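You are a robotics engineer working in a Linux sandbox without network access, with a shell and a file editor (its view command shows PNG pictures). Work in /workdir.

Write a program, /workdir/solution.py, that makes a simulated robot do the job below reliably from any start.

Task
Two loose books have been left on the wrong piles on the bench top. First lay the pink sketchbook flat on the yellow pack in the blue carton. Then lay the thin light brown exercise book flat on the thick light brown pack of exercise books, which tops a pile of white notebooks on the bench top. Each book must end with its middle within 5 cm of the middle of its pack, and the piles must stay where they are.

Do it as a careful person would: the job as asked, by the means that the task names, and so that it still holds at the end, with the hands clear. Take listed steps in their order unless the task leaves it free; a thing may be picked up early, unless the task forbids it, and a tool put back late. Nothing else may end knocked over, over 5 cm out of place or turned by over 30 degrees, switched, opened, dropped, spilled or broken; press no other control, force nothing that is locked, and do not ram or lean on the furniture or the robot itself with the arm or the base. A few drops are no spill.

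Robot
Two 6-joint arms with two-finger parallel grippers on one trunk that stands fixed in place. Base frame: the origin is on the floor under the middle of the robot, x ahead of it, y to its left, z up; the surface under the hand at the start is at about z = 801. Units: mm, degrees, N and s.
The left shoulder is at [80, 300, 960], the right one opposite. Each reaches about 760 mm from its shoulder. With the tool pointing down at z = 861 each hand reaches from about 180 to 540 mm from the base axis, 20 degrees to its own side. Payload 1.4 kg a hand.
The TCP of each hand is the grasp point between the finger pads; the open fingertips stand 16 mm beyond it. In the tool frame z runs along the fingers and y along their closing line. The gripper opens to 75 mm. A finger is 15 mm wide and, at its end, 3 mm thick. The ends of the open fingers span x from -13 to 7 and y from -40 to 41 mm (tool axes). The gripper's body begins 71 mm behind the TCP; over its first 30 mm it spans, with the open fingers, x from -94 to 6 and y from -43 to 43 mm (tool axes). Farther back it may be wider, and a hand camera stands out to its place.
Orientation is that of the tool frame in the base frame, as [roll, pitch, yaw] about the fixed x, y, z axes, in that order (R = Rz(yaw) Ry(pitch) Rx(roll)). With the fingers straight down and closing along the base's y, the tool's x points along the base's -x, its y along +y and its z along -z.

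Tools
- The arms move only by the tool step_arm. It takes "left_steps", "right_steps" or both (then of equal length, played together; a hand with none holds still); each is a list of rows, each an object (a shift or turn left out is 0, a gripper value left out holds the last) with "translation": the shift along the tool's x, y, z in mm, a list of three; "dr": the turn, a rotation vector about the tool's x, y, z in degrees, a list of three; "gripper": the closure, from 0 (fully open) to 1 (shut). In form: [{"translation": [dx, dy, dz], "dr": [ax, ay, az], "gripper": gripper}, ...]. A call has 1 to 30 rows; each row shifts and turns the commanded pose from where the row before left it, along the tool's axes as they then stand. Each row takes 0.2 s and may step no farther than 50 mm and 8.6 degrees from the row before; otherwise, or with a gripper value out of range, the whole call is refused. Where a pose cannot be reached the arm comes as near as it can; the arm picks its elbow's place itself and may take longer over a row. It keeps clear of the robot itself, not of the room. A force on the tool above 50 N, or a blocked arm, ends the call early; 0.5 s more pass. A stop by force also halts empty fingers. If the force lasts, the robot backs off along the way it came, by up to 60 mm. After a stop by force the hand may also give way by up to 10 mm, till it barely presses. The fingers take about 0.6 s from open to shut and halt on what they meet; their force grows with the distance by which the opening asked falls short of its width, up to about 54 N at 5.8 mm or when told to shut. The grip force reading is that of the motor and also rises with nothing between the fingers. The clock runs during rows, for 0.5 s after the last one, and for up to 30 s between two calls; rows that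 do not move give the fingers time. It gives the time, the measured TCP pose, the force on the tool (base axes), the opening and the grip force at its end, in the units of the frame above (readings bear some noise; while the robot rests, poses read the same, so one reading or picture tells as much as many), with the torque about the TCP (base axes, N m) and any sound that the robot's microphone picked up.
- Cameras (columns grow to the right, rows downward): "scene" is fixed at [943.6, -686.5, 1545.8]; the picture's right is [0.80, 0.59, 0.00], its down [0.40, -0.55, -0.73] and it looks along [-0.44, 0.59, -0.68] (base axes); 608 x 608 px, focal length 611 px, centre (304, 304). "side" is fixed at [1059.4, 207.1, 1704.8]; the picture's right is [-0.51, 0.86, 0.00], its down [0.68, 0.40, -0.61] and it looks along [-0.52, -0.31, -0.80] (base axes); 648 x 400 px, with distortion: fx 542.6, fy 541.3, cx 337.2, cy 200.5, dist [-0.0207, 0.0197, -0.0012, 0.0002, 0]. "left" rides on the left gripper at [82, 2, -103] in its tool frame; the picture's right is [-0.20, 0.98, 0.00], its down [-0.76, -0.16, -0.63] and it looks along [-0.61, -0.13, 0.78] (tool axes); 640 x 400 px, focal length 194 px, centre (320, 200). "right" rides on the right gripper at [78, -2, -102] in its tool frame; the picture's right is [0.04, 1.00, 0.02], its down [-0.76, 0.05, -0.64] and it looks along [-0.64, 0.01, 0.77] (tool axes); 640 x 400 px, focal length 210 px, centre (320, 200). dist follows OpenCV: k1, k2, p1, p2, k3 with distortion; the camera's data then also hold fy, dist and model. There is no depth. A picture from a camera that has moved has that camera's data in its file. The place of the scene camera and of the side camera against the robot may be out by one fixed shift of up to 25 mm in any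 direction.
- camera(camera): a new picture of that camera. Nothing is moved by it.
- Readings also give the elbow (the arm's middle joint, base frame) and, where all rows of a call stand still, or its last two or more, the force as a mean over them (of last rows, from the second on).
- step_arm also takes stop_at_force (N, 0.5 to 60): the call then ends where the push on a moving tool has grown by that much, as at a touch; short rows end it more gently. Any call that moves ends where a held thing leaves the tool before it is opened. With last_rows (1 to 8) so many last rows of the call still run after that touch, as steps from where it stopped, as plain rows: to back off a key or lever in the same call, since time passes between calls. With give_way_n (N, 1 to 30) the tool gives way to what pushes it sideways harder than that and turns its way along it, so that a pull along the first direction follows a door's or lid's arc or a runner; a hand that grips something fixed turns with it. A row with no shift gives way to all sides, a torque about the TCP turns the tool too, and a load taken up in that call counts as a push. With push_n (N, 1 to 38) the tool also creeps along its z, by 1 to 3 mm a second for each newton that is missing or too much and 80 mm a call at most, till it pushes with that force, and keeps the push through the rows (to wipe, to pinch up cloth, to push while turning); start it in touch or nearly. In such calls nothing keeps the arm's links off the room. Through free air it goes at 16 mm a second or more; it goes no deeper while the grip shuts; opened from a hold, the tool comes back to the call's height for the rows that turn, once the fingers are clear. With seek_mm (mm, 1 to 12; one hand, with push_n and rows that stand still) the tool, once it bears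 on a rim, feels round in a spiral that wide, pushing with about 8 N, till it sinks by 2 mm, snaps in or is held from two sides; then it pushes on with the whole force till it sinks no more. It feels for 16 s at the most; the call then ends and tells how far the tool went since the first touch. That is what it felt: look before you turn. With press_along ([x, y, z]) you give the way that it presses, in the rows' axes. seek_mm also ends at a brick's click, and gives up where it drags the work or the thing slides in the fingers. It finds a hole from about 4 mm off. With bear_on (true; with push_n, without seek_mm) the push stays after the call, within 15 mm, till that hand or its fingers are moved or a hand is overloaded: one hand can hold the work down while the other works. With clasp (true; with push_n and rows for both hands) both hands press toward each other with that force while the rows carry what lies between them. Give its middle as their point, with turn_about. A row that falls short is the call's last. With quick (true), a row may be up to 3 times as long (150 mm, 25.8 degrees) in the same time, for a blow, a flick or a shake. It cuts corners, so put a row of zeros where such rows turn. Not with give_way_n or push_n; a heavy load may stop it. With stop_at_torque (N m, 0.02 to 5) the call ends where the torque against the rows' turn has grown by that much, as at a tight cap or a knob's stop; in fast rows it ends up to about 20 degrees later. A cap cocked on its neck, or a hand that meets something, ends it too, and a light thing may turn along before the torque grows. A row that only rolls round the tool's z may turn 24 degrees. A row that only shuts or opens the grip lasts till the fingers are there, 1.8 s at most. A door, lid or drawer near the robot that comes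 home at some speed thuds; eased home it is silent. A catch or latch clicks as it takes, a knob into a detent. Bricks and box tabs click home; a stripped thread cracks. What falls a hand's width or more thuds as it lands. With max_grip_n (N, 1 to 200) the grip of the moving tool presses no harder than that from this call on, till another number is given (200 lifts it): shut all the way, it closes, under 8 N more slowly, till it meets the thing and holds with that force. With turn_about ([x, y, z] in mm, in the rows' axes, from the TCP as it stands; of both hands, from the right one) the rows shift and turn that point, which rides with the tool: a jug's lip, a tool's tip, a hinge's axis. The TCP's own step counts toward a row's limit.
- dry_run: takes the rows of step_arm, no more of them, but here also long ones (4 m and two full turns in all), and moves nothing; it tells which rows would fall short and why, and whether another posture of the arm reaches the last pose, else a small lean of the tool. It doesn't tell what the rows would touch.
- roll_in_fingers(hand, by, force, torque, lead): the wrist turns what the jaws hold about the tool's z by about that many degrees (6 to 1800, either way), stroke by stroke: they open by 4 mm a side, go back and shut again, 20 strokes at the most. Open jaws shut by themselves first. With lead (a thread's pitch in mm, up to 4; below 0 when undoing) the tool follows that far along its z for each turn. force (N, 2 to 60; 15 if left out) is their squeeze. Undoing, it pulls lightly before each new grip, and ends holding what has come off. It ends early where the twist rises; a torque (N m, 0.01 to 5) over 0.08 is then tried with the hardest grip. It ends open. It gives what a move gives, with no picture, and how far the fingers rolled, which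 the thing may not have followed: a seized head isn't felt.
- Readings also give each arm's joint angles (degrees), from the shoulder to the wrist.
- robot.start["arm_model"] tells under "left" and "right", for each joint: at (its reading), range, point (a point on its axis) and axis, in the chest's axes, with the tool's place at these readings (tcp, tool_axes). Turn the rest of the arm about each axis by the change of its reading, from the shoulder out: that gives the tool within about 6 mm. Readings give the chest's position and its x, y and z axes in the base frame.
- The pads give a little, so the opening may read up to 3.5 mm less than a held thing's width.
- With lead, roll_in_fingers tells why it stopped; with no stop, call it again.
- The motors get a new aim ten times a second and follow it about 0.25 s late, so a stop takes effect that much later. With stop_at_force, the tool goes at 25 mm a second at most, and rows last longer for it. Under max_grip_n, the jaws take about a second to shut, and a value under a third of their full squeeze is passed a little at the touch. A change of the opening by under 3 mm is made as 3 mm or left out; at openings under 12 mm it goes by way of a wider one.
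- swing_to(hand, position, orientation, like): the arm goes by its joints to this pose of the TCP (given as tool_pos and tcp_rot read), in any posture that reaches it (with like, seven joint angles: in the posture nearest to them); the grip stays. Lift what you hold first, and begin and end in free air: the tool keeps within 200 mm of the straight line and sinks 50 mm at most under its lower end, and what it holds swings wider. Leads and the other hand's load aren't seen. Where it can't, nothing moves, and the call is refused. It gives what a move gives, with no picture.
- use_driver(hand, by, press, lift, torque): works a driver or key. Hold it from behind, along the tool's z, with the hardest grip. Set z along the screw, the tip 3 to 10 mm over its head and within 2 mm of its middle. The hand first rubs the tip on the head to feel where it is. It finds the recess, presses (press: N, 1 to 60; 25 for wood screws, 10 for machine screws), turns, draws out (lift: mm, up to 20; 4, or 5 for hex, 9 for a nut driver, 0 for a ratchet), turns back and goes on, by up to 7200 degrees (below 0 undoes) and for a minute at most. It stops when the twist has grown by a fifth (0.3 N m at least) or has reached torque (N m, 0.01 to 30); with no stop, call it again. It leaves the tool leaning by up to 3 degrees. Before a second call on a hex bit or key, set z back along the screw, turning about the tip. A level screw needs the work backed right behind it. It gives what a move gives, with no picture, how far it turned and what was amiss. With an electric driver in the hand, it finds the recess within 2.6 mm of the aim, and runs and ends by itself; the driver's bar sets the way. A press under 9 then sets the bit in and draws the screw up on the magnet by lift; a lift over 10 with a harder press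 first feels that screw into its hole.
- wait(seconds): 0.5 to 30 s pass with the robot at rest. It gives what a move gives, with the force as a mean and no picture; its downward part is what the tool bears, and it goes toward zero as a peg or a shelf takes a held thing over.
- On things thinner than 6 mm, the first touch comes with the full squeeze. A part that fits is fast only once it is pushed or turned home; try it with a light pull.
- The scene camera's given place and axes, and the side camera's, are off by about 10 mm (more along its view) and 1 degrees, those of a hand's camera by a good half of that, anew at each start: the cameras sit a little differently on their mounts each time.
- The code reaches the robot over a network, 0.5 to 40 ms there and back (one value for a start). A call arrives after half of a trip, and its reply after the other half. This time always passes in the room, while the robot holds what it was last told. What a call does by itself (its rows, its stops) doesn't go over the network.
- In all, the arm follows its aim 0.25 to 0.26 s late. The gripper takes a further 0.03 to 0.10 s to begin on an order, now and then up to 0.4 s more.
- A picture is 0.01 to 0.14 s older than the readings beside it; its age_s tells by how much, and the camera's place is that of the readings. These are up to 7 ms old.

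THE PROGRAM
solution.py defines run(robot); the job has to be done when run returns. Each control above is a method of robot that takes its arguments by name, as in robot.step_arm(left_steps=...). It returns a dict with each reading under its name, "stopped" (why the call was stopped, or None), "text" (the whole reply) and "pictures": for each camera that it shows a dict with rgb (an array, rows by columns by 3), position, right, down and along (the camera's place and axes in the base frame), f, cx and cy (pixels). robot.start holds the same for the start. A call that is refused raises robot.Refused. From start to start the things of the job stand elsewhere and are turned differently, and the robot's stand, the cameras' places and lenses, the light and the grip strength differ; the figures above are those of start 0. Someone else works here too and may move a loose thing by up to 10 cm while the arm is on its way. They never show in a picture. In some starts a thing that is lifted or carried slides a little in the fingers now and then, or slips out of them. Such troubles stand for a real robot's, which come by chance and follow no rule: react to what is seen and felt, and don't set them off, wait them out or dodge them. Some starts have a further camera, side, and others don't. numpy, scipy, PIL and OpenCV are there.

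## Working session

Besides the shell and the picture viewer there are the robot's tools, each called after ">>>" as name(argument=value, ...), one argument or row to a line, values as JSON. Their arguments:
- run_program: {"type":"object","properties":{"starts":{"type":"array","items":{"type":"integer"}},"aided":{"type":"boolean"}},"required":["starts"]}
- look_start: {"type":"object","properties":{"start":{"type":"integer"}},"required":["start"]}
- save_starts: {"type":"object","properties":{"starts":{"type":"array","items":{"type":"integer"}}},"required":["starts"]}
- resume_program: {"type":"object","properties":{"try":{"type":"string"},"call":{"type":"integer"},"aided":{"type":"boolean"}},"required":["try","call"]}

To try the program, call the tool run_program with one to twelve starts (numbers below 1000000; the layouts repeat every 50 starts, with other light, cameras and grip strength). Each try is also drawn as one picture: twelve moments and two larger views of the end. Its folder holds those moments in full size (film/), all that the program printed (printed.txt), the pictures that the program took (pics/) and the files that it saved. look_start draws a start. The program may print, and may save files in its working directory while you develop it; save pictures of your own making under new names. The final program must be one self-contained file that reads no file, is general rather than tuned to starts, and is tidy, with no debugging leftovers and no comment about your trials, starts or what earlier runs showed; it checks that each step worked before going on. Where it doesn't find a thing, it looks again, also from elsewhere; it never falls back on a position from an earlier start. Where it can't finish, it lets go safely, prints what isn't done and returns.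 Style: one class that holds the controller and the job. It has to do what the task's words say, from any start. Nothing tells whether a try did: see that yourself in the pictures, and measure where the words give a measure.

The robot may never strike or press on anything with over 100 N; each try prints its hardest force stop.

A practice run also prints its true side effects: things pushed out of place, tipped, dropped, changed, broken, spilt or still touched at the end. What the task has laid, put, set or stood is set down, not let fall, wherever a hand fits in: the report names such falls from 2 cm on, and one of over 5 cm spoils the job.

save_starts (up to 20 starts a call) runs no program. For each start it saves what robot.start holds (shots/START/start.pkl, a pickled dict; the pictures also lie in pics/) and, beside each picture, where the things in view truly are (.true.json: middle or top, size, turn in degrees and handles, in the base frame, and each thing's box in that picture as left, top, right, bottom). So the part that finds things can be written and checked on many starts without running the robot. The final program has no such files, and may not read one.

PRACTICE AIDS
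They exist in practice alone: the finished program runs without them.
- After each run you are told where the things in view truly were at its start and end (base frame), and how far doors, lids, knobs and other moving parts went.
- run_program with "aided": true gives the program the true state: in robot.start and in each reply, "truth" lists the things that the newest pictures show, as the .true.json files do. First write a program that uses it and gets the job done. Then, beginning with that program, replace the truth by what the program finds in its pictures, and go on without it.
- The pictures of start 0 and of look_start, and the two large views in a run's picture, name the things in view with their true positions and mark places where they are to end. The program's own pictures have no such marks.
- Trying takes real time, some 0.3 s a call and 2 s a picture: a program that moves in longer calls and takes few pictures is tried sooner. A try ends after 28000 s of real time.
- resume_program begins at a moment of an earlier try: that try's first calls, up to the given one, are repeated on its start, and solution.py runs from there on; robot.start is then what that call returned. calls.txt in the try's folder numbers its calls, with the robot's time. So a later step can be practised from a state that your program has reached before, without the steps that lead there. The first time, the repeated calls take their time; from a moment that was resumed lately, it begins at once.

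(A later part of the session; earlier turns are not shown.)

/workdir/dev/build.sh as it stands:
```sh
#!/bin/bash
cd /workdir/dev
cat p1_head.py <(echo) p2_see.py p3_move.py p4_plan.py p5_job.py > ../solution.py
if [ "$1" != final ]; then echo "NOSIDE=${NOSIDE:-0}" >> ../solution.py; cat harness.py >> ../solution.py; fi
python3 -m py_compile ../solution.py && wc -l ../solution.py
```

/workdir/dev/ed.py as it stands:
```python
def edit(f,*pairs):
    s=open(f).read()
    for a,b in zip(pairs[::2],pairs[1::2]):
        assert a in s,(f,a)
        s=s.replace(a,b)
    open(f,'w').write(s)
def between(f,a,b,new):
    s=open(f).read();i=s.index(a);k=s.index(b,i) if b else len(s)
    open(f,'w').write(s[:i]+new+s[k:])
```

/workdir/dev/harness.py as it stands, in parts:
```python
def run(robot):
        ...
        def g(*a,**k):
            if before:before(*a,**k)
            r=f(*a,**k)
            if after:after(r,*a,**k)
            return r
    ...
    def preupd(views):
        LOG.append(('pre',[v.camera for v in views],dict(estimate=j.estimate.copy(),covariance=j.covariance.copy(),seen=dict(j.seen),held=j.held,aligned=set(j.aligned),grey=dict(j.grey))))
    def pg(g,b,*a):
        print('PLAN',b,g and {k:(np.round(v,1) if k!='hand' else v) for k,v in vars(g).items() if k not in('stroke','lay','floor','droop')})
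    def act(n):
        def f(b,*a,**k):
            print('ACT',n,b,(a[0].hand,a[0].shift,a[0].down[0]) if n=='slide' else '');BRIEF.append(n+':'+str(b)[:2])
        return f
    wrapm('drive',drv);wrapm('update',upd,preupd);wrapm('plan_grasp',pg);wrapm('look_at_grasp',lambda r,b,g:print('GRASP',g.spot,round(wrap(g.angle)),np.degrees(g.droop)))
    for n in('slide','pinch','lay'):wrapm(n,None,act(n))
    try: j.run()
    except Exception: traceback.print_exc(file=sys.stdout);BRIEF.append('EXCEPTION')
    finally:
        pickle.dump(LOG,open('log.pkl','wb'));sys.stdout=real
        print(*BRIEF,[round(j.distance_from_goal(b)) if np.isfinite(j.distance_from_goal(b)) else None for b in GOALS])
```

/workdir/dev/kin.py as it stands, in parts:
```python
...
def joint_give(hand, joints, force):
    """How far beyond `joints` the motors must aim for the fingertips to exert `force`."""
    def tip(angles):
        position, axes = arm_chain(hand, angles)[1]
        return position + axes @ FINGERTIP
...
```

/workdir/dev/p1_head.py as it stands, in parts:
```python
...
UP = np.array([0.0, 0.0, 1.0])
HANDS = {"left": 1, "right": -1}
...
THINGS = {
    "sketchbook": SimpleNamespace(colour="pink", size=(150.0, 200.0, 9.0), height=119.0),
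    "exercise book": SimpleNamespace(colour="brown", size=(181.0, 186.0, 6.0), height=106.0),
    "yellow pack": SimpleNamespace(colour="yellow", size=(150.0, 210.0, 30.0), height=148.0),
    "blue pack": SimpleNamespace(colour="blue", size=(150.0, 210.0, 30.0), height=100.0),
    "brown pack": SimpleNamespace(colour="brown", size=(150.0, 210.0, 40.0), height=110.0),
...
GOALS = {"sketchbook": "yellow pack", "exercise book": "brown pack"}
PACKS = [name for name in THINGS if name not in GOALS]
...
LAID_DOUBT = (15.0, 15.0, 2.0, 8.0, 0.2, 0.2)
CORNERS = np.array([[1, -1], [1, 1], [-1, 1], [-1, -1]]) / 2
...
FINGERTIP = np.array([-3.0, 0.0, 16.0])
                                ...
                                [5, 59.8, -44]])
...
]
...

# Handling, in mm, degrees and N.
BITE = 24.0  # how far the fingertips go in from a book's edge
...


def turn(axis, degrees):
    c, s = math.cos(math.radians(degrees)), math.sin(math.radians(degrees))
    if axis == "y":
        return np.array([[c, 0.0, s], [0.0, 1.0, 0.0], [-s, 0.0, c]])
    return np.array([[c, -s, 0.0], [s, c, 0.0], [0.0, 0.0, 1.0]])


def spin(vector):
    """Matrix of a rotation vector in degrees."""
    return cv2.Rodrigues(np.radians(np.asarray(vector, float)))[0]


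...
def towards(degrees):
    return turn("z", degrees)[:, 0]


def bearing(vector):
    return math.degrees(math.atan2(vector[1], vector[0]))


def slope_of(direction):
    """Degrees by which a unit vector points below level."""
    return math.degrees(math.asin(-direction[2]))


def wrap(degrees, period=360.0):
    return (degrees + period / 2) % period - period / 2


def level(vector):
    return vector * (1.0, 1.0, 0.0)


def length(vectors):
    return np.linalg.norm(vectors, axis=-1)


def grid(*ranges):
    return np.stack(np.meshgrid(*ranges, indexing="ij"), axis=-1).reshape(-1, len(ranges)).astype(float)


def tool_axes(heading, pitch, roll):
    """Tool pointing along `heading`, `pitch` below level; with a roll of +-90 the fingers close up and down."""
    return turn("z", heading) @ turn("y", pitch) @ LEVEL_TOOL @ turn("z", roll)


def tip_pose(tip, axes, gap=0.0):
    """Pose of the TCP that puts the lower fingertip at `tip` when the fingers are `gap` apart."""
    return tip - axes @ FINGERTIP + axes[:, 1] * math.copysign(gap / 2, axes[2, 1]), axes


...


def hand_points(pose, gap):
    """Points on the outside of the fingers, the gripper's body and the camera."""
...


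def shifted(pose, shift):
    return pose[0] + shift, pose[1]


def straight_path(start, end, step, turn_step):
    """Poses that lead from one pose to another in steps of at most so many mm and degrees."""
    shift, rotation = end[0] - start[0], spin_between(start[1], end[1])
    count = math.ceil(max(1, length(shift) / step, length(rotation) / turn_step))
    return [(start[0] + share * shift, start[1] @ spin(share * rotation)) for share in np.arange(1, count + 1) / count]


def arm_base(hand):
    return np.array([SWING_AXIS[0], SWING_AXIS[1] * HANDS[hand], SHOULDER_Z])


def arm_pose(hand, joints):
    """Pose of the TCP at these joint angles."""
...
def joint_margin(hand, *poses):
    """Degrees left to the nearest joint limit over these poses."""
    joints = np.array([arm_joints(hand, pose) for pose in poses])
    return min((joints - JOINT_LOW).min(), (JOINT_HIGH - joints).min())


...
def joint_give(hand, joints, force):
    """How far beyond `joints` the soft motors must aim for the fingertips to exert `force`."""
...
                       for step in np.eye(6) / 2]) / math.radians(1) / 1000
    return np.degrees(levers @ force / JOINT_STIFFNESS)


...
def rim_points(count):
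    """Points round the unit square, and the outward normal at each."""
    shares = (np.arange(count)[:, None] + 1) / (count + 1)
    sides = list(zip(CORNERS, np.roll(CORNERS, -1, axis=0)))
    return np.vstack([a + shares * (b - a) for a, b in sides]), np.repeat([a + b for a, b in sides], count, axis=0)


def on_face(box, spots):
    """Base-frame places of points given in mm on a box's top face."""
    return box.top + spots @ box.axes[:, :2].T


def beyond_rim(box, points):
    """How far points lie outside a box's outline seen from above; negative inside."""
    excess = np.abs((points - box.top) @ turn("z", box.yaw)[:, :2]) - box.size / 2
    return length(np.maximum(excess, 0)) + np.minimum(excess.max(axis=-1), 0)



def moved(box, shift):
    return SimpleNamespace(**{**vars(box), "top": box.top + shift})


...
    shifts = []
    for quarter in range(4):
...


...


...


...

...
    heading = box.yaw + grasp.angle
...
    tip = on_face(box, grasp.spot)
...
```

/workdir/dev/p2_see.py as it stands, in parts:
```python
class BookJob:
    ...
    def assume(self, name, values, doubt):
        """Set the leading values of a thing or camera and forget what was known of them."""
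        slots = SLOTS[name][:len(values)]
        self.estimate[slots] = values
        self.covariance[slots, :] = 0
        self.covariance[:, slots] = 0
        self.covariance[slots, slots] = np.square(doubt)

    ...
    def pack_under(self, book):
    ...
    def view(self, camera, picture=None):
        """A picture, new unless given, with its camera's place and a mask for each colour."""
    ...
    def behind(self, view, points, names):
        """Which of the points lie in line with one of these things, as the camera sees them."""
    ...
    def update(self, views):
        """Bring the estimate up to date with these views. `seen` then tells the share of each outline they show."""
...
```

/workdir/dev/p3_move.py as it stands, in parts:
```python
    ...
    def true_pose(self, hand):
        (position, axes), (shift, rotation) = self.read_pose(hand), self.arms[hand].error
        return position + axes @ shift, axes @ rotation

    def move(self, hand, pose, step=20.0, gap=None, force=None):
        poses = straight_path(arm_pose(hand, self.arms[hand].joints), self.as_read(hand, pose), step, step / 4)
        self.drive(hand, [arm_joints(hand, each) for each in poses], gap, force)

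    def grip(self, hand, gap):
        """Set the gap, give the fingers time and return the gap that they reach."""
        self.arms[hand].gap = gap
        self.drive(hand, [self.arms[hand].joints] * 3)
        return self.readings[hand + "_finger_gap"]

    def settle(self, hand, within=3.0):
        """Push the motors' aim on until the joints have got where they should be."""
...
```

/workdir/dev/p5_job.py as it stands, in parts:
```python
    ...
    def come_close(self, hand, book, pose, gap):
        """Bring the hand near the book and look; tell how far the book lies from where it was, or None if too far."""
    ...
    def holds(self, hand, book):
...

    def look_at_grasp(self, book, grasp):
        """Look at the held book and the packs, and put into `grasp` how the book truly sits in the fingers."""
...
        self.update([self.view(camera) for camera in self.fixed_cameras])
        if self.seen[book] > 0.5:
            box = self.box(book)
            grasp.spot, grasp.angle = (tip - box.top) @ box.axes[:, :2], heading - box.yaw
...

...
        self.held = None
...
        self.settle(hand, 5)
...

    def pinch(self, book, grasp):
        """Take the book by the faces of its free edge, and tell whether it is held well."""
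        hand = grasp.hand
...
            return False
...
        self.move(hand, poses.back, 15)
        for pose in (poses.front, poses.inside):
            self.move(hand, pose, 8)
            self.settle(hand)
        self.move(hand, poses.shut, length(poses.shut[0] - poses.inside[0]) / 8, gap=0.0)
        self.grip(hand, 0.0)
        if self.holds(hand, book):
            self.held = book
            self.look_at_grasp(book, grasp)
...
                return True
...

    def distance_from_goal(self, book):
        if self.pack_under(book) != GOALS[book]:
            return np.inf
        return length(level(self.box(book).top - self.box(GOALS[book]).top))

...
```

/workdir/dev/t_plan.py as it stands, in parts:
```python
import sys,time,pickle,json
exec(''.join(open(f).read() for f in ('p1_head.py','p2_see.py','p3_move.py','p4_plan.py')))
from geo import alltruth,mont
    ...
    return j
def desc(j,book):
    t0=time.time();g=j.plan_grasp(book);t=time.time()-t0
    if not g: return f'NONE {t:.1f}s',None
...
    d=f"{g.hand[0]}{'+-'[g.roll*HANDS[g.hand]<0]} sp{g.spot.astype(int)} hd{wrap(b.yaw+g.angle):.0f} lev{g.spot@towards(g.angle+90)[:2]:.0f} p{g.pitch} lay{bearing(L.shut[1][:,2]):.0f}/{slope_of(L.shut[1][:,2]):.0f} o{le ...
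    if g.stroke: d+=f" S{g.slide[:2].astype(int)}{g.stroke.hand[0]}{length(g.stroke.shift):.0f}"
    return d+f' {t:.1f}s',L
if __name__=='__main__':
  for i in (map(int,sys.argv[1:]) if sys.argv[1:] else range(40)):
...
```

```bash
cd /workdir/dev
cat > p4_plan.py <<'E'

    # ---- planning ----

    def clearance(self, poses, gap, ignore=None):
        """Least distance of the hand from the things, and from the wider piles and the carton under the packs."""
        points = np.vstack([hand_points(pose, gap) for pose in poses])
        least = np.inf
        for name in set(self.seen) - {ignore}:
            box = self.box(name)
            aside, above = beyond_rim(box, points), points[:, 2] - box.top[2]
            least = min(least, np.maximum(aside, above).min())
            if name in PACKS:
                least = min(least, np.maximum(aside - 42, above + 40).min())
        return least

    def can_pinch(self, book, hand, poses):
        return (joint_margin(hand, poses.inside, poses.back, poses.shut, poses.look) > 5
                and self.clearance([poses.back, poses.front, poses.inside], PINCH_GAP, book) > 2)

    def grasps(self, book):
        """Ways to pinch the book, the best first, each with the slide that must come before it."""
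        box, pack, goal = self.box(book), self.box(self.pack_under(book)), self.box(GOALS[book])
        entries, normals = rim_points(22)
        found = []
        for heading, roll, pitch in itertools.product(range(-70, 71, 10), (90, -90), (10, 17, 24, 31)):
            angle = heading - box.yaw
            ahead, aside = turn("z", angle)[:2, :2].T
            spots = entries * box.size + BITE * ahead
            insets = (box.size / 2 - np.abs(spots)).min(axis=1)
            usable = (normals @ ahead < -0.5) & (insets > 10)
            spots, insets = spots[usable], insets[usable]
            tips = on_face(box, spots)
            low = tips[:, None] + points_below_book(heading, pitch, roll)
            pressed, tight = (length(ways_out(pack, low, clear)).min(axis=1) for clear in (2.5, 10))
            offsets = length(ways_out(goal, low + goal.top - box.top, 10)).min(axis=1)
            costs = (0.12 * np.abs(spots @ aside) + 0.05 * length(spots) + 1.2 * np.maximum(18 - insets, 0) + 0.7 * pitch
                     + 0.6 * np.maximum(offsets - 18, 0))
            for k, slides in enumerate(ways_out(pack, low, 15)):
                options = [(np.zeros(3), 1.5 * tight[k])] if not pressed[k] else [
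                    (slide, 35 + 0.5 * length(slide)) for slide in slides[beyond_rim(pack, box.top + slides) < -25]]
                for hand, (slide, extra) in itertools.product(HANDS, options):
                    bend = abs(heading - bearing(tips[k] - arm_base(hand)))
                    if bend < 60:
                        cost = costs[k] + extra + 0.15 * bend + 2 * (roll * HANDS[hand] < 0)
                        found.append(SimpleNamespace(cost=cost, hand=hand, spot=spots[k], angle=angle, roll=roll,
                                                     pitch=pitch, droop=-DROOP * spots[k], floor=pack.top[2], slide=slide))
        return sorted(found, key=lambda grasp: grasp.cost)

    def plan_lay(self, book, grasp, start, pack):
        """The poses that carry the pinched book from `start` and set it down on the pack, or None.

        The lower finger has to come down beside the pack, or it would drag the book along as it leaves."""
        hand, box, goal = grasp.hand, self.box(book), self.box(pack)
        direct, present = bearing(goal.top - arm_base(hand)), bearing(start[1][:, 2])
        ways = []
        for pitch, heading in itertools.product((6, 12, 19, 26), present + np.arange(-90, 91, 10)):
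            axes = turn("z", heading - grasp.angle)
            offsets = ways_out(goal, goal.top + axes[:, :2] @ grasp.spot + points_below_book(heading, pitch, grasp.roll), 10)
            for offset in offsets[beyond_rim(goal, goal.top + offsets) < -28]:
                cost = (0.6 * pitch + 0.1 * abs(heading - present) + 0.05 * abs(heading - direct) + 0.3 * length(offset)
                        + 1.5 * max(length(offset) - 24, 0))
                ways.append((cost, pitch, SimpleNamespace(top=goal.top + offset + UP * box.thickness, axes=axes,
                                                          yaw=heading - grasp.angle, size=box.size, thickness=box.thickness)))
        for _, pitch, place in sorted(ways, key=lambda way: way[0]):
            plan = pinch_poses(grasp, place, pitch)
            if not self.can_pinch(book, hand, plan):
                continue
            plan.over = shifted(plan.shut, CARRY_HEIGHT * UP - 20 * level(plan.shut[1][:, 2]))
            height = fingertip(plan.over)[2] + max(grasp.floor - goal.top[2], 0)
            plan.lift = tip_pose(level(fingertip(start)) + height * UP, tool_axes(present, pitch, grasp.roll))
            path = [plan.lift, *straight_path(plan.lift, plan.over, 40, 15)]
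            if joint_margin(hand, *path) > 5 and self.clearance(path, box.thickness, book) > 6:
                return plan
        return None

    def plan_stroke(self, book, slide, spot=(0.0, 0.0)):
        """Where shut fingers can press on the book to drag its `spot` by `slide`, or by part of it; else None.

        A pack may stand out over the front of its pile, so the load on it has to stay near its middle or behind."""
        box, pack = self.box(book), self.box(self.pack_under(book))
        direction = slide / length(slide)
        starts = on_face(box, grid(np.linspace(-0.5, 0.5, 13), np.linspace(-0.5, 0.5, 15)) * (box.size - 32))
        off_line = np.abs(np.cross(direction, starts - on_face(box, 0.6 * np.asarray(spot)))[:, 2])
        options = []
        for share, hand in itertools.product((1.0, 0.6), HANDS):
            stroke = share * slide + 6 * direction
            ends = starts + stroke
            load = (SLIDE_PRESS * (np.minimum(starts, ends) - pack.top) + SLIDE_DRAG * (pack.thickness + box.thickness)
                    * direction + BOOK_WEIGHT * (box.top + np.minimum(stroke, 0) - pack.top))[:, 0]
            load /= SLIDE_PRESS + BOOK_WEIGHT + PACK_WEIGHT
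            safe = ((beyond_rim(pack, np.array([starts, ends])) < -6) & (length([starts, ends] - arm_base(hand)) < 680)
                    & (load > -14) & (off_line < 50)).all(axis=0)
            costs = 0.3 * off_line + 1.5 * np.abs(load - 3) + 50 * (1 - share)
            options += [(costs[k], hand, starts[k], stroke) for k in np.flatnonzero(safe)]
        for _, hand, start, stroke in sorted(options, key=lambda option: option[0]):
            for roll in (90 * HANDS[hand], -90 * HANDS[hand]):
                down = tip_pose(start + UP, tool_axes(bearing(start + stroke / 2 - arm_base(hand)), SLIDE_PITCH, roll))
                look = shifted(down, 60 * UP - 90 * level(down[1][:, 2]))
                above = [shifted(down, 12 * UP), shifted(down, 12 * UP + stroke), look]
                if joint_margin(hand, *above) > 10 and self.clearance(above, 0) > 9:
                    return SimpleNamespace(hand=hand, look=look, down=down, shift=stroke)
        return None

    def plan_grasp(self, book):
        """The best grasp from which the book can be laid on its pack, with the stroke it needs first; else None."""
        box, dead_ends = self.box(book), set()
        for grasp in self.grasps(book):
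            stroke_kind = (*np.round(grasp.slide / 12), *np.round(grasp.spot / 40))
            lay_kind = (grasp.hand, grasp.roll, round(grasp.angle / 20), *np.round(grasp.spot / 30))
            if dead_ends & {stroke_kind, lay_kind}:
                continue
            poses = pinch_poses(grasp, moved(box, grasp.slide), grasp.pitch)
            if not self.can_pinch(book, grasp.hand, poses):
                continue
            grasp.stroke = grasp.slide.any() and self.plan_stroke(book, grasp.slide, grasp.spot)
            if grasp.stroke is None:
                dead_ends.add(stroke_kind)
                continue
            grasp.lay = self.plan_lay(book, grasp, poses.shut, GOALS[book])
            if grasp.lay:
                return grasp
            dead_ends.add(lay_kind)
        return None
E
python3 - <<'E'
from ed import *
between('p1_head.py','# Sections of the hand','def turn(','''# Sections of the fingers, the body and the camera: z, least x, greatest x, and the half height when the fingers are shut.
HAND_PARTS = [
    [(16, -11, 5, 3.5), (-4, -18, 6, 7), (-20, -31, 8, 13), (-44, -48, 10, 24), (-65, -60, 12, 28)],
    [(-68, -100, 12, 47), (-100, -100, 12, 47), (-135, -85, 0, 40), (-170, -90, 0, 48), (-215, -90, 0, 48)],
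    [(-82, 65, 105, 27), (-110, 50, 115, 27), (-140, 20, 105, 27)],
]
HAND_POINTS = np.array([(x, side * y, z) for part in HAND_PARTS for front, rear in zip(part, part[1:])
                        for z, least, greatest, y in np.linspace(front, rear, 3)
                        for x in np.linspace(least, greatest, 2 + int(greatest - least) // 25) for side in (1, -1)])

# Handling, in mm, degrees and N.
BITE = 24.0  # how far the fingertips go in from a book's edge
PINCH_GAP = 48.0
UNDERCUT = 13.0  # of the lower fingertip below the book, as it goes in or out
DROOP = 0.0004  # slope of a book in the fingers for each mm from them to its middle
CARRY_HEIGHT = 20.0
BOOK_WEIGHT, PACK_WEIGHT = 1.7, 6.0
SLIDE_PITCH = 51.0  # steep enough for the pads to touch, not the fingers' smooth backs
SLIDE_PRESS, SLIDE_DRAG = 3.2, 1.6
WELL_CENTRED, CENTRED = 35.0, 45.0


''')
between('p1_head.py','def hand_points','def shifted','''def fingertip(pose):
    return pose[0] + pose[1] @ FINGERTIP


def hand_points(pose, gap):
    """Points on the outside of the fingers, the gripper's body and the camera."""
    spread = np.sign(HAND_POINTS) * (0, gap / 2, 0) * (HAND_POINTS[:, 2:] >= HAND_PARTS[0][-1][0])
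    return pose[0] + (HAND_POINTS + spread) @ pose[1].T


''')
between('p1_head.py','def span(',None,'''def ways_out(box, points, clear):
    """For each side of a box, the shift that way that takes all the points `clear` mm outside its outline."""
    shifts = []
    for quarter in range(4):
        outward, aside, _ = turn("z", box.yaw + 90 * quarter).T
        depth, width = np.roll(box.size, quarter) / 2 + clear
        in_line = np.abs((points - box.top) @ aside) < width
        shifts.append(np.max(in_line * (depth - (points - box.top) @ outward), axis=-1, initial=0)[..., None] * outward)
    return np.stack(shifts, axis=-2)


def points_below_book(heading, pitch, roll):
    """The points of the open hand that can meet a book's pack, taken from the lower fingertip."""
    points = hand_points(tip_pose(np.zeros(3), tool_axes(heading, pitch, roll), PINCH_GAP), PINCH_GAP)
    return points[points[:, 2] < UNDERCUT + 4]


def downhill(grasp, pitch):
    """How a held book falls away along its own two axes."""
    return towards(grasp.angle)[:2] * math.sin(math.radians(pitch)) + grasp.droop


def pinch_poses(grasp, box, pitch):
    """The poses by which a grasp takes a book from the place `box` or, in reverse, leaves it there.

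    The fingers point a little down, so the pinched edge rises as they shut, while the far edge stays on the pack."""
    heading = box.yaw + grasp.angle
    axes, ahead = tool_axes(heading, pitch, grasp.roll), towards(heading)
    tip = on_face(box, grasp.spot)
    inside = tip_pose(tip - UP * (box.thickness + UNDERCUT), axes, PINCH_GAP)
    rise = ((CORNERS * box.size - grasp.spot) @ downhill(grasp, pitch)).max()
    shut = tip_pose(tip + UP * (rise - box.thickness / 2) + ahead * rise * math.radians(pitch) / 2, axes)
    return SimpleNamespace(look=shifted(inside, 45 * UP - 65 * ahead), back=shifted(inside, -65 * ahead),
                           front=shifted(inside, -42 * ahead), inside=inside, shut=shut, place=(*box.top, box.yaw, 0, 0))
''')
between('p1_head.py','    def tip(angles)','    return np.degrees(levers','''    levers = np.array([fingertip(arm_pose(hand, joints + step)) - fingertip(arm_pose(hand, joints - step))
                       for step in np.eye(6) / 2]) / math.radians(1) / 1000
''')
between('p5_job.py','    def look_at_grasp','    def distance_from_goal','''    def look_at_grasp(self, book, grasp):
        """Look at the held book and the packs, and put into `grasp` how the book truly sits in the fingers."""
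        pose = self.true_pose(grasp.hand)
        tip, heading, pitch = fingertip(pose), bearing(pose[1][:, 2]), slope_of(pose[1][:, 2])
        flat = turn("z", heading - grasp.angle)
        tilt = np.degrees(np.cross(UP, flat[:, :2] @ downhill(grasp, pitch)))
        top = tip - spin(tilt) @ flat @ (*grasp.spot, -THINGS[book].size[2] / 2)
        self.assume(book, (*top, heading - grasp.angle, *tilt[:2]), (10, 10, 5, 6, 2.5, 2.5))
        self.update([self.view(camera) for camera in self.fixed_cameras])
        if self.seen[book] > 0.5:
            box = self.box(book)
            grasp.spot, grasp.angle = (tip - box.top) @ box.axes[:, :2], heading - box.yaw
            grasp.droop = grasp.droop - box.axes[2, :2] - downhill(grasp, pitch)

    def let_go(self, book, hand, poses):
        """Lower the pinched edge while the fingers open, and draw them out."""
        self.arms[hand].gap = THINGS[book].size[2] + 4
        self.move(hand, poses.inside, length(poses.shut[0] - poses.inside[0]) / 8, gap=PINCH_GAP, force=np.zeros(3))
        self.held = None
        self.assume(book, poses.place, LAID_DOUBT)
        self.settle(hand, 5)
        self.move(hand, poses.back, 8)

    def pinch(self, book, grasp):
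        """Take the book by the faces of its free edge, and tell whether it is held well."""
        hand = grasp.hand
        if self.come_close(hand, book, pinch_poses(grasp, self.box(book), grasp.pitch).look, PINCH_GAP) is None:
            return False
        poses = pinch_poses(grasp, self.box(book), grasp.pitch)
        self.move(hand, poses.back, 15)
        for pose in (poses.front, poses.inside):
            self.move(hand, pose, 8)
            self.settle(hand)
        self.move(hand, poses.shut, length(poses.shut[0] - poses.inside[0]) / 8, gap=0.0)
        self.grip(hand, 0.0)
        if self.holds(hand, book):
            self.held = book
            self.look_at_grasp(book, grasp)
            if (self.box(book).size / 2 - np.abs(grasp.spot)).min() > 4:
                return True
        self.let_go(book, hand, poses)
        return False

    def lay(self, book, grasp):
        """Carry the book over, look where it hangs over its pack, and set it down far edge first."""
        hand = grasp.hand
        plan = self.plan_lay(book, grasp, self.true_pose(hand), GOALS[book]) or grasp.lay
        self.move(hand, plan.lift, 10, force=BOOK_WEIGHT * UP)
        self.settle(hand, 6)
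        for _ in range(3):
            self.move(hand, plan.over)
            if not self.holds(hand, book):
                raise RuntimeError(f"the {book} slipped out")
            self.look_at_grasp(book, grasp)
            before, plan = plan, self.plan_lay(book, grasp, plan.over, GOALS[book]) or plan
            if length(plan.over[0] - before.over[0]) < 25:
                break
        self.move(hand, plan.shut, 6)
        self.let_go(book, hand, plan)

''')
edit('harness.py','round(g.droop,1)','np.degrees(g.droop)')
between('t_plan.py','def desc','if __name__','''def desc(j,book):
    t0=time.time();g=j.plan_grasp(book);t=time.time()-t0
    if not g: return f'NONE {t:.1f}s',None
    b=j.box(book);L=g.lay
    d=f"{g.hand[0]}{'+-'[g.roll*HANDS[g.hand]<0]} sp{g.spot.astype(int)} hd{wrap(b.yaw+g.angle):.0f} lev{g.spot@towards(g.angle+90)[:2]:.0f} p{g.pitch} lay{bearing(L.shut[1][:,2]):.0f}/{slope_of(L.shut[1][:,2]):.0f} o{length(level(L.place[:3]-j.box(GOALS[book]).top)):.0f}"
    if g.stroke: d+=f" S{g.slide[:2].astype(int)}{g.stroke.hand[0]}{length(g.stroke.shift):.0f}"
    return d+f' {t:.1f}s',L
''')
E
./build.sh; python3 t_plan.py | sed 's/  */ /g'
```

```text
1037 ../solution.py
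0 [ 696 -133] oh117 r+ sp[ 51 -84] hd20 lev88 p10 lay60/6 o23 0.6s | r+ sp[ 3 -69] hd0 lev-4 p10 lay10/6 o16 0.2s
1 [694 -46] oh134 l+ sp[ 57 -74] hd-10 lev14 p10 lay0/6 o22 0.2s | l+ sp[-67 -74] hd-40 lev4 p10 lay10/6 o0 0.2s
2 [645 -1] oh48 l+ sp[57 74] hd-10 lev-16 p10 lay40/6 o9 S[-17 23]r35 0.2s | l+ sp[-30 -72] hd-40 lev-14 p10 lay-30/12 o22 0.2s
3 [657 -7] oh124 l+ sp[ 51 -77] hd10 lev64 p10 lay-30/6 o2 0.6s | r+ sp[ 12 -69] hd0 lev-15 p10 lay10/6 o16 0.2s
4 [684 106] oh-114 r+ sp[ 6 -78] hd30 lev-39 p10 lay50/6 o10 0.2s | l+ sp[-52 -73] hd-40 lev-3 p10 lay-10/12 o7 0.2s
5 [657 133] oh152 l+ sp[ 57 -78] hd-10 lev-14 p10 lay50/6 o7 0.2s | l+ sp[-67 -74] hd-40 lev4 p10 lay30/6 o0 0.2s
6 [666 125] oh-12 r+ sp[-55 79] hd10 lev-3 p10 lay50/6 o60 S[-19 -45]l56 0.2s | r+ sp[ 53 -73] hd30 lev-3 p10 lay50/6 o0 0.2s
7 [677 -64] oh180 r+ sp[ 43 -79] hd20 lev2 p10 lay70/6 o0 0.2s | r+ sp[ 68 -73] hd30 lev-14 p10 lay40/6 o4 0.2s
8 [673 -78] oh103 r+ sp[ 52 -81] hd20 lev94 p24 lay80/12 o26 0.5s | r+ sp[ -3 -69] hd0 lev1 p10 lay0/6 o16 0.2s
9 [612 17] oh-34 l+ sp[-54 80] hd-10 lev1 p10 lay10/19 o20 S[-35 -35]l56 0.2s | l+ sp[-66 -75] hd-40 lev-3 p10 lay20/6 o0 0.2s
10 [642 200] oh-23 l+ sp[-54 80] hd0 lev1 p10 lay-10/6 o19 S[-29 -41]l57 0.2s | l+ sp[-67 -74] hd-40 lev6 p10 lay30/6 o0 0.2s
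11 [643 -73] oh74 r+ sp[55 79] hd30 lev3 p10 lay60/6 o0 S[-29 14]r39 0.3s | r+ sp[-16 -69] hd-10 lev7 p10 lay-10/6 o17 0.2s
12 [641 -16] oh-75 r+ sp[-55 -76] hd40 lev-28 p10 lay50/6 o0 0.2s | r+ sp[ -3 -69] hd0 lev4 p10 lay0/6 o16 0.2s
13 [625 159] oh-79 r+ sp[-56 -75] hd40 lev-22 p10 lay60/6 o0 0.2s | r+ sp[ 9 -69] hd10 lev-4 p10 lay10/6 o18 0.2s
14 [652 171] oh38 l+ sp[57 78] hd0 lev14 p10 lay-10/6 o23 S[-16 30]l41 0.2s | l+ sp[-52 -73] hd-30 lev-3 p10 lay30/6 o25 0.2s
15 [ 695 -157] oh112 r+ sp[ 51 -82] hd10 lev81 p24 lay50/6 o25 0.5s | r+ sp[ 3 -69] hd0 lev-2 p10 lay10/6 o16 0.2s
16 [672 -54] oh-22 r+ sp[-58 73] hd10 lev7 p10 lay10/6 o21 S[-25 -38]r52 0.2s | r+ sp[ 40 -69] hd10 lev-33 p10 lay20/6 o11 0.2s
17 [627 45] oh-66 r+ sp[-51 -88] hd20 lev-83 p10 lay20/6 o0 0.3s | r+ sp[ 3 -69] hd0 lev-4 p10 lay10/6 o16 0.2s
18 [708 16] oh91 l- sp[ 52 -82] hd10 lev95 p24 lay-10/12 o0 0.4s | r+ sp[ 8 -69] hd0 lev-0 p10 lay0/6 o17 0.2s
19 [701 -21] oh52 NONE 0.7s | l- sp[-59 -74] hd-40 lev-3 p10 lay-10/6 o17 0.2s
20 [689 -16] oh63 l- sp[ 62 -85] hd20 lev98 p24 lay0/12 o0 0.2s | l- sp[-50 -75] hd-40 lev-15 p10 lay-20/6 o6 0.2s
21 [614 -42] oh23 r- sp[-58 76] hd20 lev-47 p24 lay40/6 o0 S[ 9 -46]l54 0.5s | l- sp[-59 -74] hd-40 lev-0 p10 lay0/6 o23 0.2s
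22 [690 14] oh47 l+ sp[60 72] hd0 lev5 p10 lay10/6 o21 S[-16 22]l23 0.2s | l+ sp[-53 -73] hd-30 lev1 p10 lay20/6 o31 0.2s
23 [660 49] oh13 r+ sp[-57 78] hd30 lev-14 p10 lay50/6 o1 S[ 1 -51]l57 0.2s | l- sp[-68 -73] hd-40 lev10 p10 lay0/6 o15 0.2s
24 [670 -25] oh33 l+ sp[56 79] hd-10 lev7 p10 lay10/6 o18 S[-11 29]r37 0.2s | l+ sp[-53 -72] hd-30 lev5 p10 lay20/6 o24 0.2s
25 [661 -92] oh-8 r+ sp[-53 81] hd20 lev8 p10 lay60/6 o4 S[-15 -47]r56 0.3s | r+ sp[ 61 -73] hd30 lev-10 p10 lay40/6 o3 0.2s
26 [652 126] oh127 l+ sp[ 51 -84] hd10 lev67 p10 lay-20/6 o12 0.4s | r+ sp[ 20 -70] hd20 lev1 p10 lay20/6 o13 0.2s
27 [622 137] oh6 r+ sp[-58 74] hd40 lev9 p10 lay70/6 o0 S[ -3 -45]l51 0.2s | l+ sp[-66 -75] hd-50 lev-3 p17 lay0/6 o15 0.2s
28 [610 -59] oh-127 r+ sp[-55 -79] hd10 lev3 p10 lay60/6 o0 0.2s | l+ sp[-53 -73] hd-40 lev1 p10 lay-10/12 o16 0.2s
29 [684 -10] oh-123 r+ sp[-54 -80] hd10 lev-3 p10 lay10/6 o17 0.2s | l+ sp[-66 -75] hd-40 lev-3 p10 lay-10/12 o7 0.2s
30 [713 85] oh-175 r+ sp[ 54 -80] hd30 lev3 p10 lay70/6 o1 0.2s | r+ sp[ 60 -73] hd40 lev-4 p10 lay60/6 o0 0.2s
31 [565 -62] oh-24 r+ sp[-54 80] hd0 lev3 p10 lay0/6 o18 S[-30 -41]l57 0.2s | l- sp[-65 -75] hd-50 lev-5 p10 lay0/6 o28 0.2s
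32 [ 621 -102] oh56 r+ sp[54 80] hd10 lev-1 p10 lay60/6 o2 S[-23 23]r39 0.2s | l+ sp[-52 -73] hd-40 lev-1 p10 lay-20/12 o6 0.2s
33 [547 2] oh166 r+ sp[ 54 -80] hd10 lev1 p10 lay10/6 o18 0.2s | l+ sp[-65 -76] hd-40 lev-7 p10 lay-10/12 o21 0.2s
34 [658 82] oh-136 r+ sp[ 41 -77] hd50 lev-16 p10 lay70/6 o2 0.2s | l+ sp[-59 -74] hd-40 lev-3 p10 lay20/6 o23 0.2s
35 [665 4] oh27 l+ sp[57 78] hd-10 lev18 p10 lay0/6 o18 S[-9 34]l42 0.2s | l+ sp[-45 -72] hd-40 lev-1 p10 lay10/6 o30 0.2s
36 [782 -25] oh130 l+ sp[ 54 -79] hd0 lev43 p10 lay-40/6 o0 0.3s | r+ sp[ 17 -69] hd10 lev-10 p10 lay20/6 o15 0.2s
37 [674 76] oh57 l+ sp[57 74] hd0 lev-14 p10 lay50/6 o11 S[-20 20]l35 0.2s | l+ sp[-43 -74] hd-40 lev-16 p10 lay-20/12 o17 0.2s
38 [637 19] oh11 r+ sp[-56 79] hd30 lev-9 p10 lay60/6 o1 S[ 0 -49]l56 0.3s | l+ sp[-68 -73] hd-40 lev10 p17 lay-10/6 o19 0.2s
39 [626 -70] oh134 l+ sp[ 54 -80] hd-20 lev5 p10 lay10/6 o26 0.2s | l+ sp[-66 -75] hd-50 lev-3 p10 lay0/6 o3 0.2s
```

```bash
cd /workdir/dev && wc -l p*.py harness.py && cat p1_head.py
```

```text
  288 p1_head.py
  321 p2_see.py
   80 p3_move.py
  123 p4_plan.py
  165 p5_job.py
  142 proto.py
   58 harness.py
 1177 total
"""Lay two loose books on their packs.

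The books and packs are tracked as rectangles whose edges are fitted in all cameras, together with the errors of
the cameras' places. A book is slid on its pile until an edge stands out toward the robot, pinched there by its
faces, carried over, set down far edge first, and checked.
"""
import itertools
import math
from types import SimpleNamespace

import cv2
import numpy as np
from scipy.spatial.transform import Rotation

UP = np.array([0.0, 0.0, 1.0])
HANDS = {"left": 1, "right": -1}

# Things: colour, rough size (width, length, thickness) and rough height of the top over the bench, in mm.
THINGS = {
    "sketchbook": SimpleNamespace(colour="pink", size=(150.0, 200.0, 9.0), height=119.0),
    "exercise book": SimpleNamespace(colour="brown", size=(181.0, 186.0, 6.0), height=106.0),
    "yellow pack": SimpleNamespace(colour="yellow", size=(150.0, 210.0, 30.0), height=148.0),
    "blue pack": SimpleNamespace(colour="blue", size=(150.0, 210.0, 30.0), height=100.0),
    "brown pack": SimpleNamespace(colour="brown", size=(150.0, 210.0, 40.0), height=110.0),
}
GOALS = {"sketchbook": "yellow pack", "exercise book": "brown pack"}
PACKS = [name for name in THINGS if name not in GOALS]
ROUGH_BENCH_Z = 801.0
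BENCH_AREA = np.array([[200.0, -700.0], [1000.0, 700.0]])

# Ranges of hue (degrees) and saturation in the plane (log R/G, log B/G), taken against the room's grey.
COLOURS = {
    "pink": (-15, 55, 0.085, 0.33),
    "brown": (-71, -42, 0.22, 0.8),
    "yellow": (-97, -71, 0.33, 1.3),
    "blue": (95, 150, 0.14, 0.7),
}

# The estimate holds for each thing x, y, z, yaw, two tilts, width and length, and for each camera a shift and a turn.
SLOTS = {name: np.arange(8) + 8 * k for k, name in enumerate(THINGS)}
SLOTS.update({name: np.arange(6) + 8 * len(THINGS) + 6 * k for k, name in enumerate(["scene", "side", *HANDS])})
FIXED_CAMERA_DOUBT = (18.0, 18.0, 18.0, 1.0, 1.0, 1.0)
HAND_DOUBT = (6.0, 6.0, 6.0, 3.0, 3.0, 3.0)
LAID_DOUBT = (15.0, 15.0, 2.0, 8.0, 0.2, 0.2)
CORNERS = np.array([[1, -1], [1, 1], [-1, 1], [-1, -1]]) / 2

# Arm. Joints: swing, shoulder, elbow, wrist pitch, wrist yaw, roll.
SWING_AXIS = np.array([60.0, 300.0])
SHOULDER_OUT, SHOULDER_Z = 20.0, 960.0
UPPER_ARM, FOREARM, FOREARM_BEND = 264.0, 252.3, 13.75
WRIST_LINK = 74.0
WRIST_TO_TCP = np.array([44.0, 0.0, 166.0])
JOINT_LOW = np.array([-100.0, -88.0, 18.0, -88.0, -88.0, -118.0])
JOINT_HIGH = np.array([100.0, 118.0, 175.0, 88.0, 88.0, 118.0])
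JOINT_STIFFNESS = np.array([80.0, 80.0, 80.0, 10.0, 10.0, 10.0])  # N m per radian
JOINT_FRICTION = np.array([0.15, 0.7, 0.7, 0.4, 0.3, 0.3])  # degrees by which a joint trails its aim
LEVEL_TOOL = np.array([[0.0, 0.0, 1.0], [0.0, 1.0, 0.0], [-1.0, 0.0, 0.0]])
TUCKED = (-40.0, 110.0, 70.0, 0.0, 0.0)  # postures, without the swing
SURVEYING = (10.0, 55.0, 80.0, 0.0, 0.0)

# Gripper, in tool axes.
FULL_GAP = 75.0
FINGERTIP = np.array([-3.0, 0.0, 16.0])
OPEN_FINGER_OUTLINE = np.array([[-35, 37.5, -28], [-13, 37.5, 4], [4, 37.5, 15.5], [5, 41, 16], [5, 46.2, -11],
                                [5, 59.8, -44]])
# Sections of the fingers, the body and the camera: z, least x, greatest x, and the half height when the fingers are shut.
HAND_PARTS = [
    [(16, -11, 5, 3.5), (-4, -18, 6, 7), (-20, -31, 8, 13), (-44, -48, 10, 24), (-65, -60, 12, 28)],
    [(-68, -100, 12, 47), (-100, -100, 12, 47), (-135, -85, 0, 40), (-170, -90, 0, 48), (-215, -90, 0, 48)],
    [(-82, 65, 105, 27), (-110, 50, 115, 27), (-140, 20, 105, 27)],
]
HAND_POINTS = np.array([(x, side * y, z) for part in HAND_PARTS for front, rear in zip(part, part[1:])
                        for z, least, greatest, y in np.linspace(front, rear, 3)
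                        for x in np.linspace(least, greatest, 2 + int(greatest - least) // 25) for side in (1, -1)])

# Handling, in mm, degrees and N.
BITE = 24.0  # how far the fingertips go in from a book's edge
PINCH_GAP = 48.0
UNDERCUT = 13.0  # of the lower fingertip below the book, as it goes in or out
DROOP = 0.0004  # slope of a book in the fingers for each mm from them to its middle
CARRY_HEIGHT = 20.0
BOOK_WEIGHT, PACK_WEIGHT = 1.7, 6.0
SLIDE_PITCH = 51.0  # steep enough for the pads to touch, not the fingers' smooth backs
SLIDE_PRESS, SLIDE_DRAG = 3.2, 1.6
WELL_CENTRED, CENTRED = 35.0, 45.0


def turn(axis, degrees):
    c, s = math.cos(math.radians(degrees)), math.sin(math.radians(degrees))
    if axis == "y":
        return np.array([[c, 0.0, s], [0.0, 1.0, 0.0], [-s, 0.0, c]])
    return np.array([[c, -s, 0.0], [s, c, 0.0], [0.0, 0.0, 1.0]])


def spin(vector):
    """Matrix of a rotation vector in degrees."""
    return cv2.Rodrigues(np.radians(np.asarray(vector, float)))[0]


def spin_between(axes, other):
    """Rotation vector in degrees, in the first frame, that leads to the second."""
    return Rotation.from_matrix(axes.T @ other).as_rotvec(degrees=True)


def towards(degrees):
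    return turn("z", degrees)[:, 0]


def bearing(vector):
    return math.degrees(math.atan2(vector[1], vector[0]))


def slope_of(direction):
    """Degrees by which a unit vector points below level."""
    return math.degrees(math.asin(-direction[2]))


def wrap(degrees, period=360.0):
    return (degrees + period / 2) % period - period / 2


def level(vector):
    return vector * (1.0, 1.0, 0.0)


def length(vectors):
    return np.linalg.norm(vectors, axis=-1)


def grid(*ranges):
    return np.stack(np.meshgrid(*ranges, indexing="ij"), axis=-1).reshape(-1, len(ranges)).astype(float)


def tool_axes(heading, pitch, roll):
    """Tool pointing along `heading`, `pitch` below level; with a roll of +-90 the fingers close up and down."""
    return turn("z", heading) @ turn("y", pitch) @ LEVEL_TOOL @ turn("z", roll)


def tip_pose(tip, axes, gap=0.0):
    """Pose of the TCP that puts the lower fingertip at `tip` when the fingers are `gap` apart."""
    return tip - axes @ FINGERTIP + axes[:, 1] * math.copysign(gap / 2, axes[2, 1]), axes


def fingertip(pose):
    return pose[0] + pose[1] @ FINGERTIP


def hand_points(pose, gap):
    """Points on the outside of the fingers, the gripper's body and the camera."""
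    spread = np.sign(HAND_POINTS) * (0, gap / 2, 0) * (HAND_POINTS[:, 2:] >= HAND_PARTS[0][-1][0])
    return pose[0] + (HAND_POINTS + spread) @ pose[1].T


def shifted(pose, shift):
    return pose[0] + shift, pose[1]


def straight_path(start, end, step, turn_step):
    """Poses that lead from one pose to another in steps of at most so many mm and degrees."""
    shift, rotation = end[0] - start[0], spin_between(start[1], end[1])
    count = math.ceil(max(1, length(shift) / step, length(rotation) / turn_step))
    return [(start[0] + share * shift, start[1] @ spin(share * rotation)) for share in np.arange(1, count + 1) / count]


def arm_base(hand):
    return np.array([SWING_AXIS[0], SWING_AXIS[1] * HANDS[hand], SHOULDER_Z])


def arm_pose(hand, joints):
    """Pose of the TCP at these joint angles."""
    swing, shoulder, elbow, pitch, yaw, roll = joints
    slopes = np.array([shoulder, shoulder + elbow - FOREARM_BEND, shoulder + elbow + pitch]) - 90
    links = np.array([UPPER_ARM, FOREARM, WRIST_LINK])
    wrist = (SHOULDER_OUT + links @ np.cos(np.radians(slopes)), 0.0, -links @ np.sin(np.radians(slopes)))
    axes = turn("z", swing) @ turn("y", slopes[2]) @ turn("z", yaw) @ LEVEL_TOOL @ turn("z", roll)
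    return arm_base(hand) + turn("z", swing) @ wrist + axes @ WRIST_TO_TCP, axes


def arm_joints(hand, pose):
    """Joint angles for a pose of the TCP, elbow up; beyond reach the elbow comes out straight."""
    position, axes = pose
    wrist = position - axes @ WRIST_TO_TCP - arm_base(hand)
    swing = bearing(wrist)
    local = turn("z", -swing) @ axes
    yaw = math.degrees(math.atan2(local[1, 2], math.hypot(local[0, 2], local[2, 2])))
    slope = math.degrees(math.atan2(-local[2, 2], local[0, 2]))
    roll = bearing((turn("y", slope) @ turn("z", yaw) @ LEVEL_TOOL).T @ local[:, 0])
    out = math.hypot(wrist[0], wrist[1]) - SHOULDER_OUT - WRIST_LINK * math.cos(math.radians(slope))
    up = wrist[2] + WRIST_LINK * math.sin(math.radians(slope))
    cosine = (out ** 2 + up ** 2 - UPPER_ARM ** 2 - FOREARM ** 2) / (2 * UPPER_ARM * FOREARM)
    bend = math.acos(max(-1.0, min(1.0, cosine)))
    shoulder = bearing((up, out)) - bearing((UPPER_ARM + FOREARM * math.cos(bend), FOREARM * math.sin(bend)))
    elbow = math.degrees(bend) + FOREARM_BEND
    return np.array([swing, shoulder, elbow, slope + 90 - shoulder - elbow, yaw, roll])


def joint_margin(hand, *poses):
    """Degrees left to the nearest joint limit over these poses."""
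    joints = np.array([arm_joints(hand, pose) for pose in poses])
    return min((joints - JOINT_LOW).min(), (JOINT_HIGH - joints).min())


def raised(hand, joints):
    """These joint angles with the shoulder turned back so that the hand comes up by about a hand's width."""
    reach = length(arm_pose(hand, joints)[0] - arm_base(hand))
    return joints - np.array([0, math.degrees(110 / reach), 0, 0, 0, 0])


def joint_give(hand, joints, force):
    """How far beyond `joints` the soft motors must aim for the fingertips to exert `force`."""
    levers = np.array([fingertip(arm_pose(hand, joints + step)) - fingertip(arm_pose(hand, joints - step))
                       for step in np.eye(6) / 2]) / math.radians(1) / 1000
    return np.degrees(levers @ force / JOINT_STIFFNESS)


def sample(image, pixels):
    """Values of the image at these pixel places; zero outside it."""
    flat = np.clip(pixels - 0.5, -10, 5000).astype(np.float32).reshape(len(pixels), -1, 2)
    return cv2.remap(image, flat, None, cv2.INTER_LINEAR).reshape(pixels.shape[:-1] + image.shape[2:])


def to_pixels(view, points):
    """Pixel places of points given in a camera's axes; those behind it land far outside the picture."""
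    depth = points[..., 2:]
    return np.where(depth > 15, view.centre + view.focal * points[..., :2] / np.maximum(depth, 15), -1e4)


def in_picture(view, pixels, margin=3):
    return ((pixels > margin) & (pixels < np.array(view.light.shape[::-1]) - margin)).all(axis=-1)


def rim_points(count):
    """Points round the unit square, and the outward normal at each."""
    shares = (np.arange(count)[:, None] + 1) / (count + 1)
    sides = list(zip(CORNERS, np.roll(CORNERS, -1, axis=0)))
    return np.vstack([a + shares * (b - a) for a, b in sides]), np.repeat([a + b for a, b in sides], count, axis=0)


def on_face(box, spots):
    """Base-frame places of points given in mm on a box's top face."""
    return box.top + spots @ box.axes[:, :2].T


def beyond_rim(box, points):
    """How far points lie outside a box's outline seen from above; negative inside."""
    excess = np.abs((points - box.top) @ turn("z", box.yaw)[:, :2]) - box.size / 2
    return length(np.maximum(excess, 0)) + np.minimum(excess.max(axis=-1), 0)



def moved(box, shift):
    return SimpleNamespace(**{**vars(box), "top": box.top + shift})


def ways_out(box, points, clear):
    """For each side of a box, the shift that way that takes all the points `clear` mm outside its outline."""
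    shifts = []
    for quarter in range(4):
        outward, aside, _ = turn("z", box.yaw + 90 * quarter).T
        depth, width = np.roll(box.size, quarter) / 2 + clear
        in_line = np.abs((points - box.top) @ aside) < width
        shifts.append(np.max(in_line * (depth - (points - box.top) @ outward), axis=-1, initial=0)[..., None] * outward)
    return np.stack(shifts, axis=-2)


def points_below_book(heading, pitch, roll):
    """The points of the open hand that can meet a book's pack, taken from the lower fingertip."""
    points = hand_points(tip_pose(np.zeros(3), tool_axes(heading, pitch, roll), PINCH_GAP), PINCH_GAP)
    return points[points[:, 2] < UNDERCUT + 4]


def downhill(grasp, pitch):
    """How a held book falls away along its own two axes."""
    return towards(grasp.angle)[:2] * math.sin(math.radians(pitch)) + grasp.droop


def pinch_poses(grasp, box, pitch):
    """The poses by which a grasp takes a book from the place `box` or, in reverse, leaves it there.

    The fingers point a little down, so the pinched edge rises as they shut, while the far edge stays on the pack."""
    heading = box.yaw + grasp.angle
    axes, ahead = tool_axes(heading, pitch, grasp.roll), towards(heading)
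    tip = on_face(box, grasp.spot)
    inside = tip_pose(tip - UP * (box.thickness + UNDERCUT), axes, PINCH_GAP)
    rise = ((CORNERS * box.size - grasp.spot) @ downhill(grasp, pitch)).max()
    shut = tip_pose(tip + UP * (rise - box.thickness / 2) + ahead * rise * math.radians(pitch) / 2, axes)
    return SimpleNamespace(look=shifted(inside, 45 * UP - 65 * ahead), back=shifted(inside, -65 * ahead),
                           front=shifted(inside, -42 * ahead), inside=inside, shut=shut, place=(*box.top, box.yaw, 0, 0))
```

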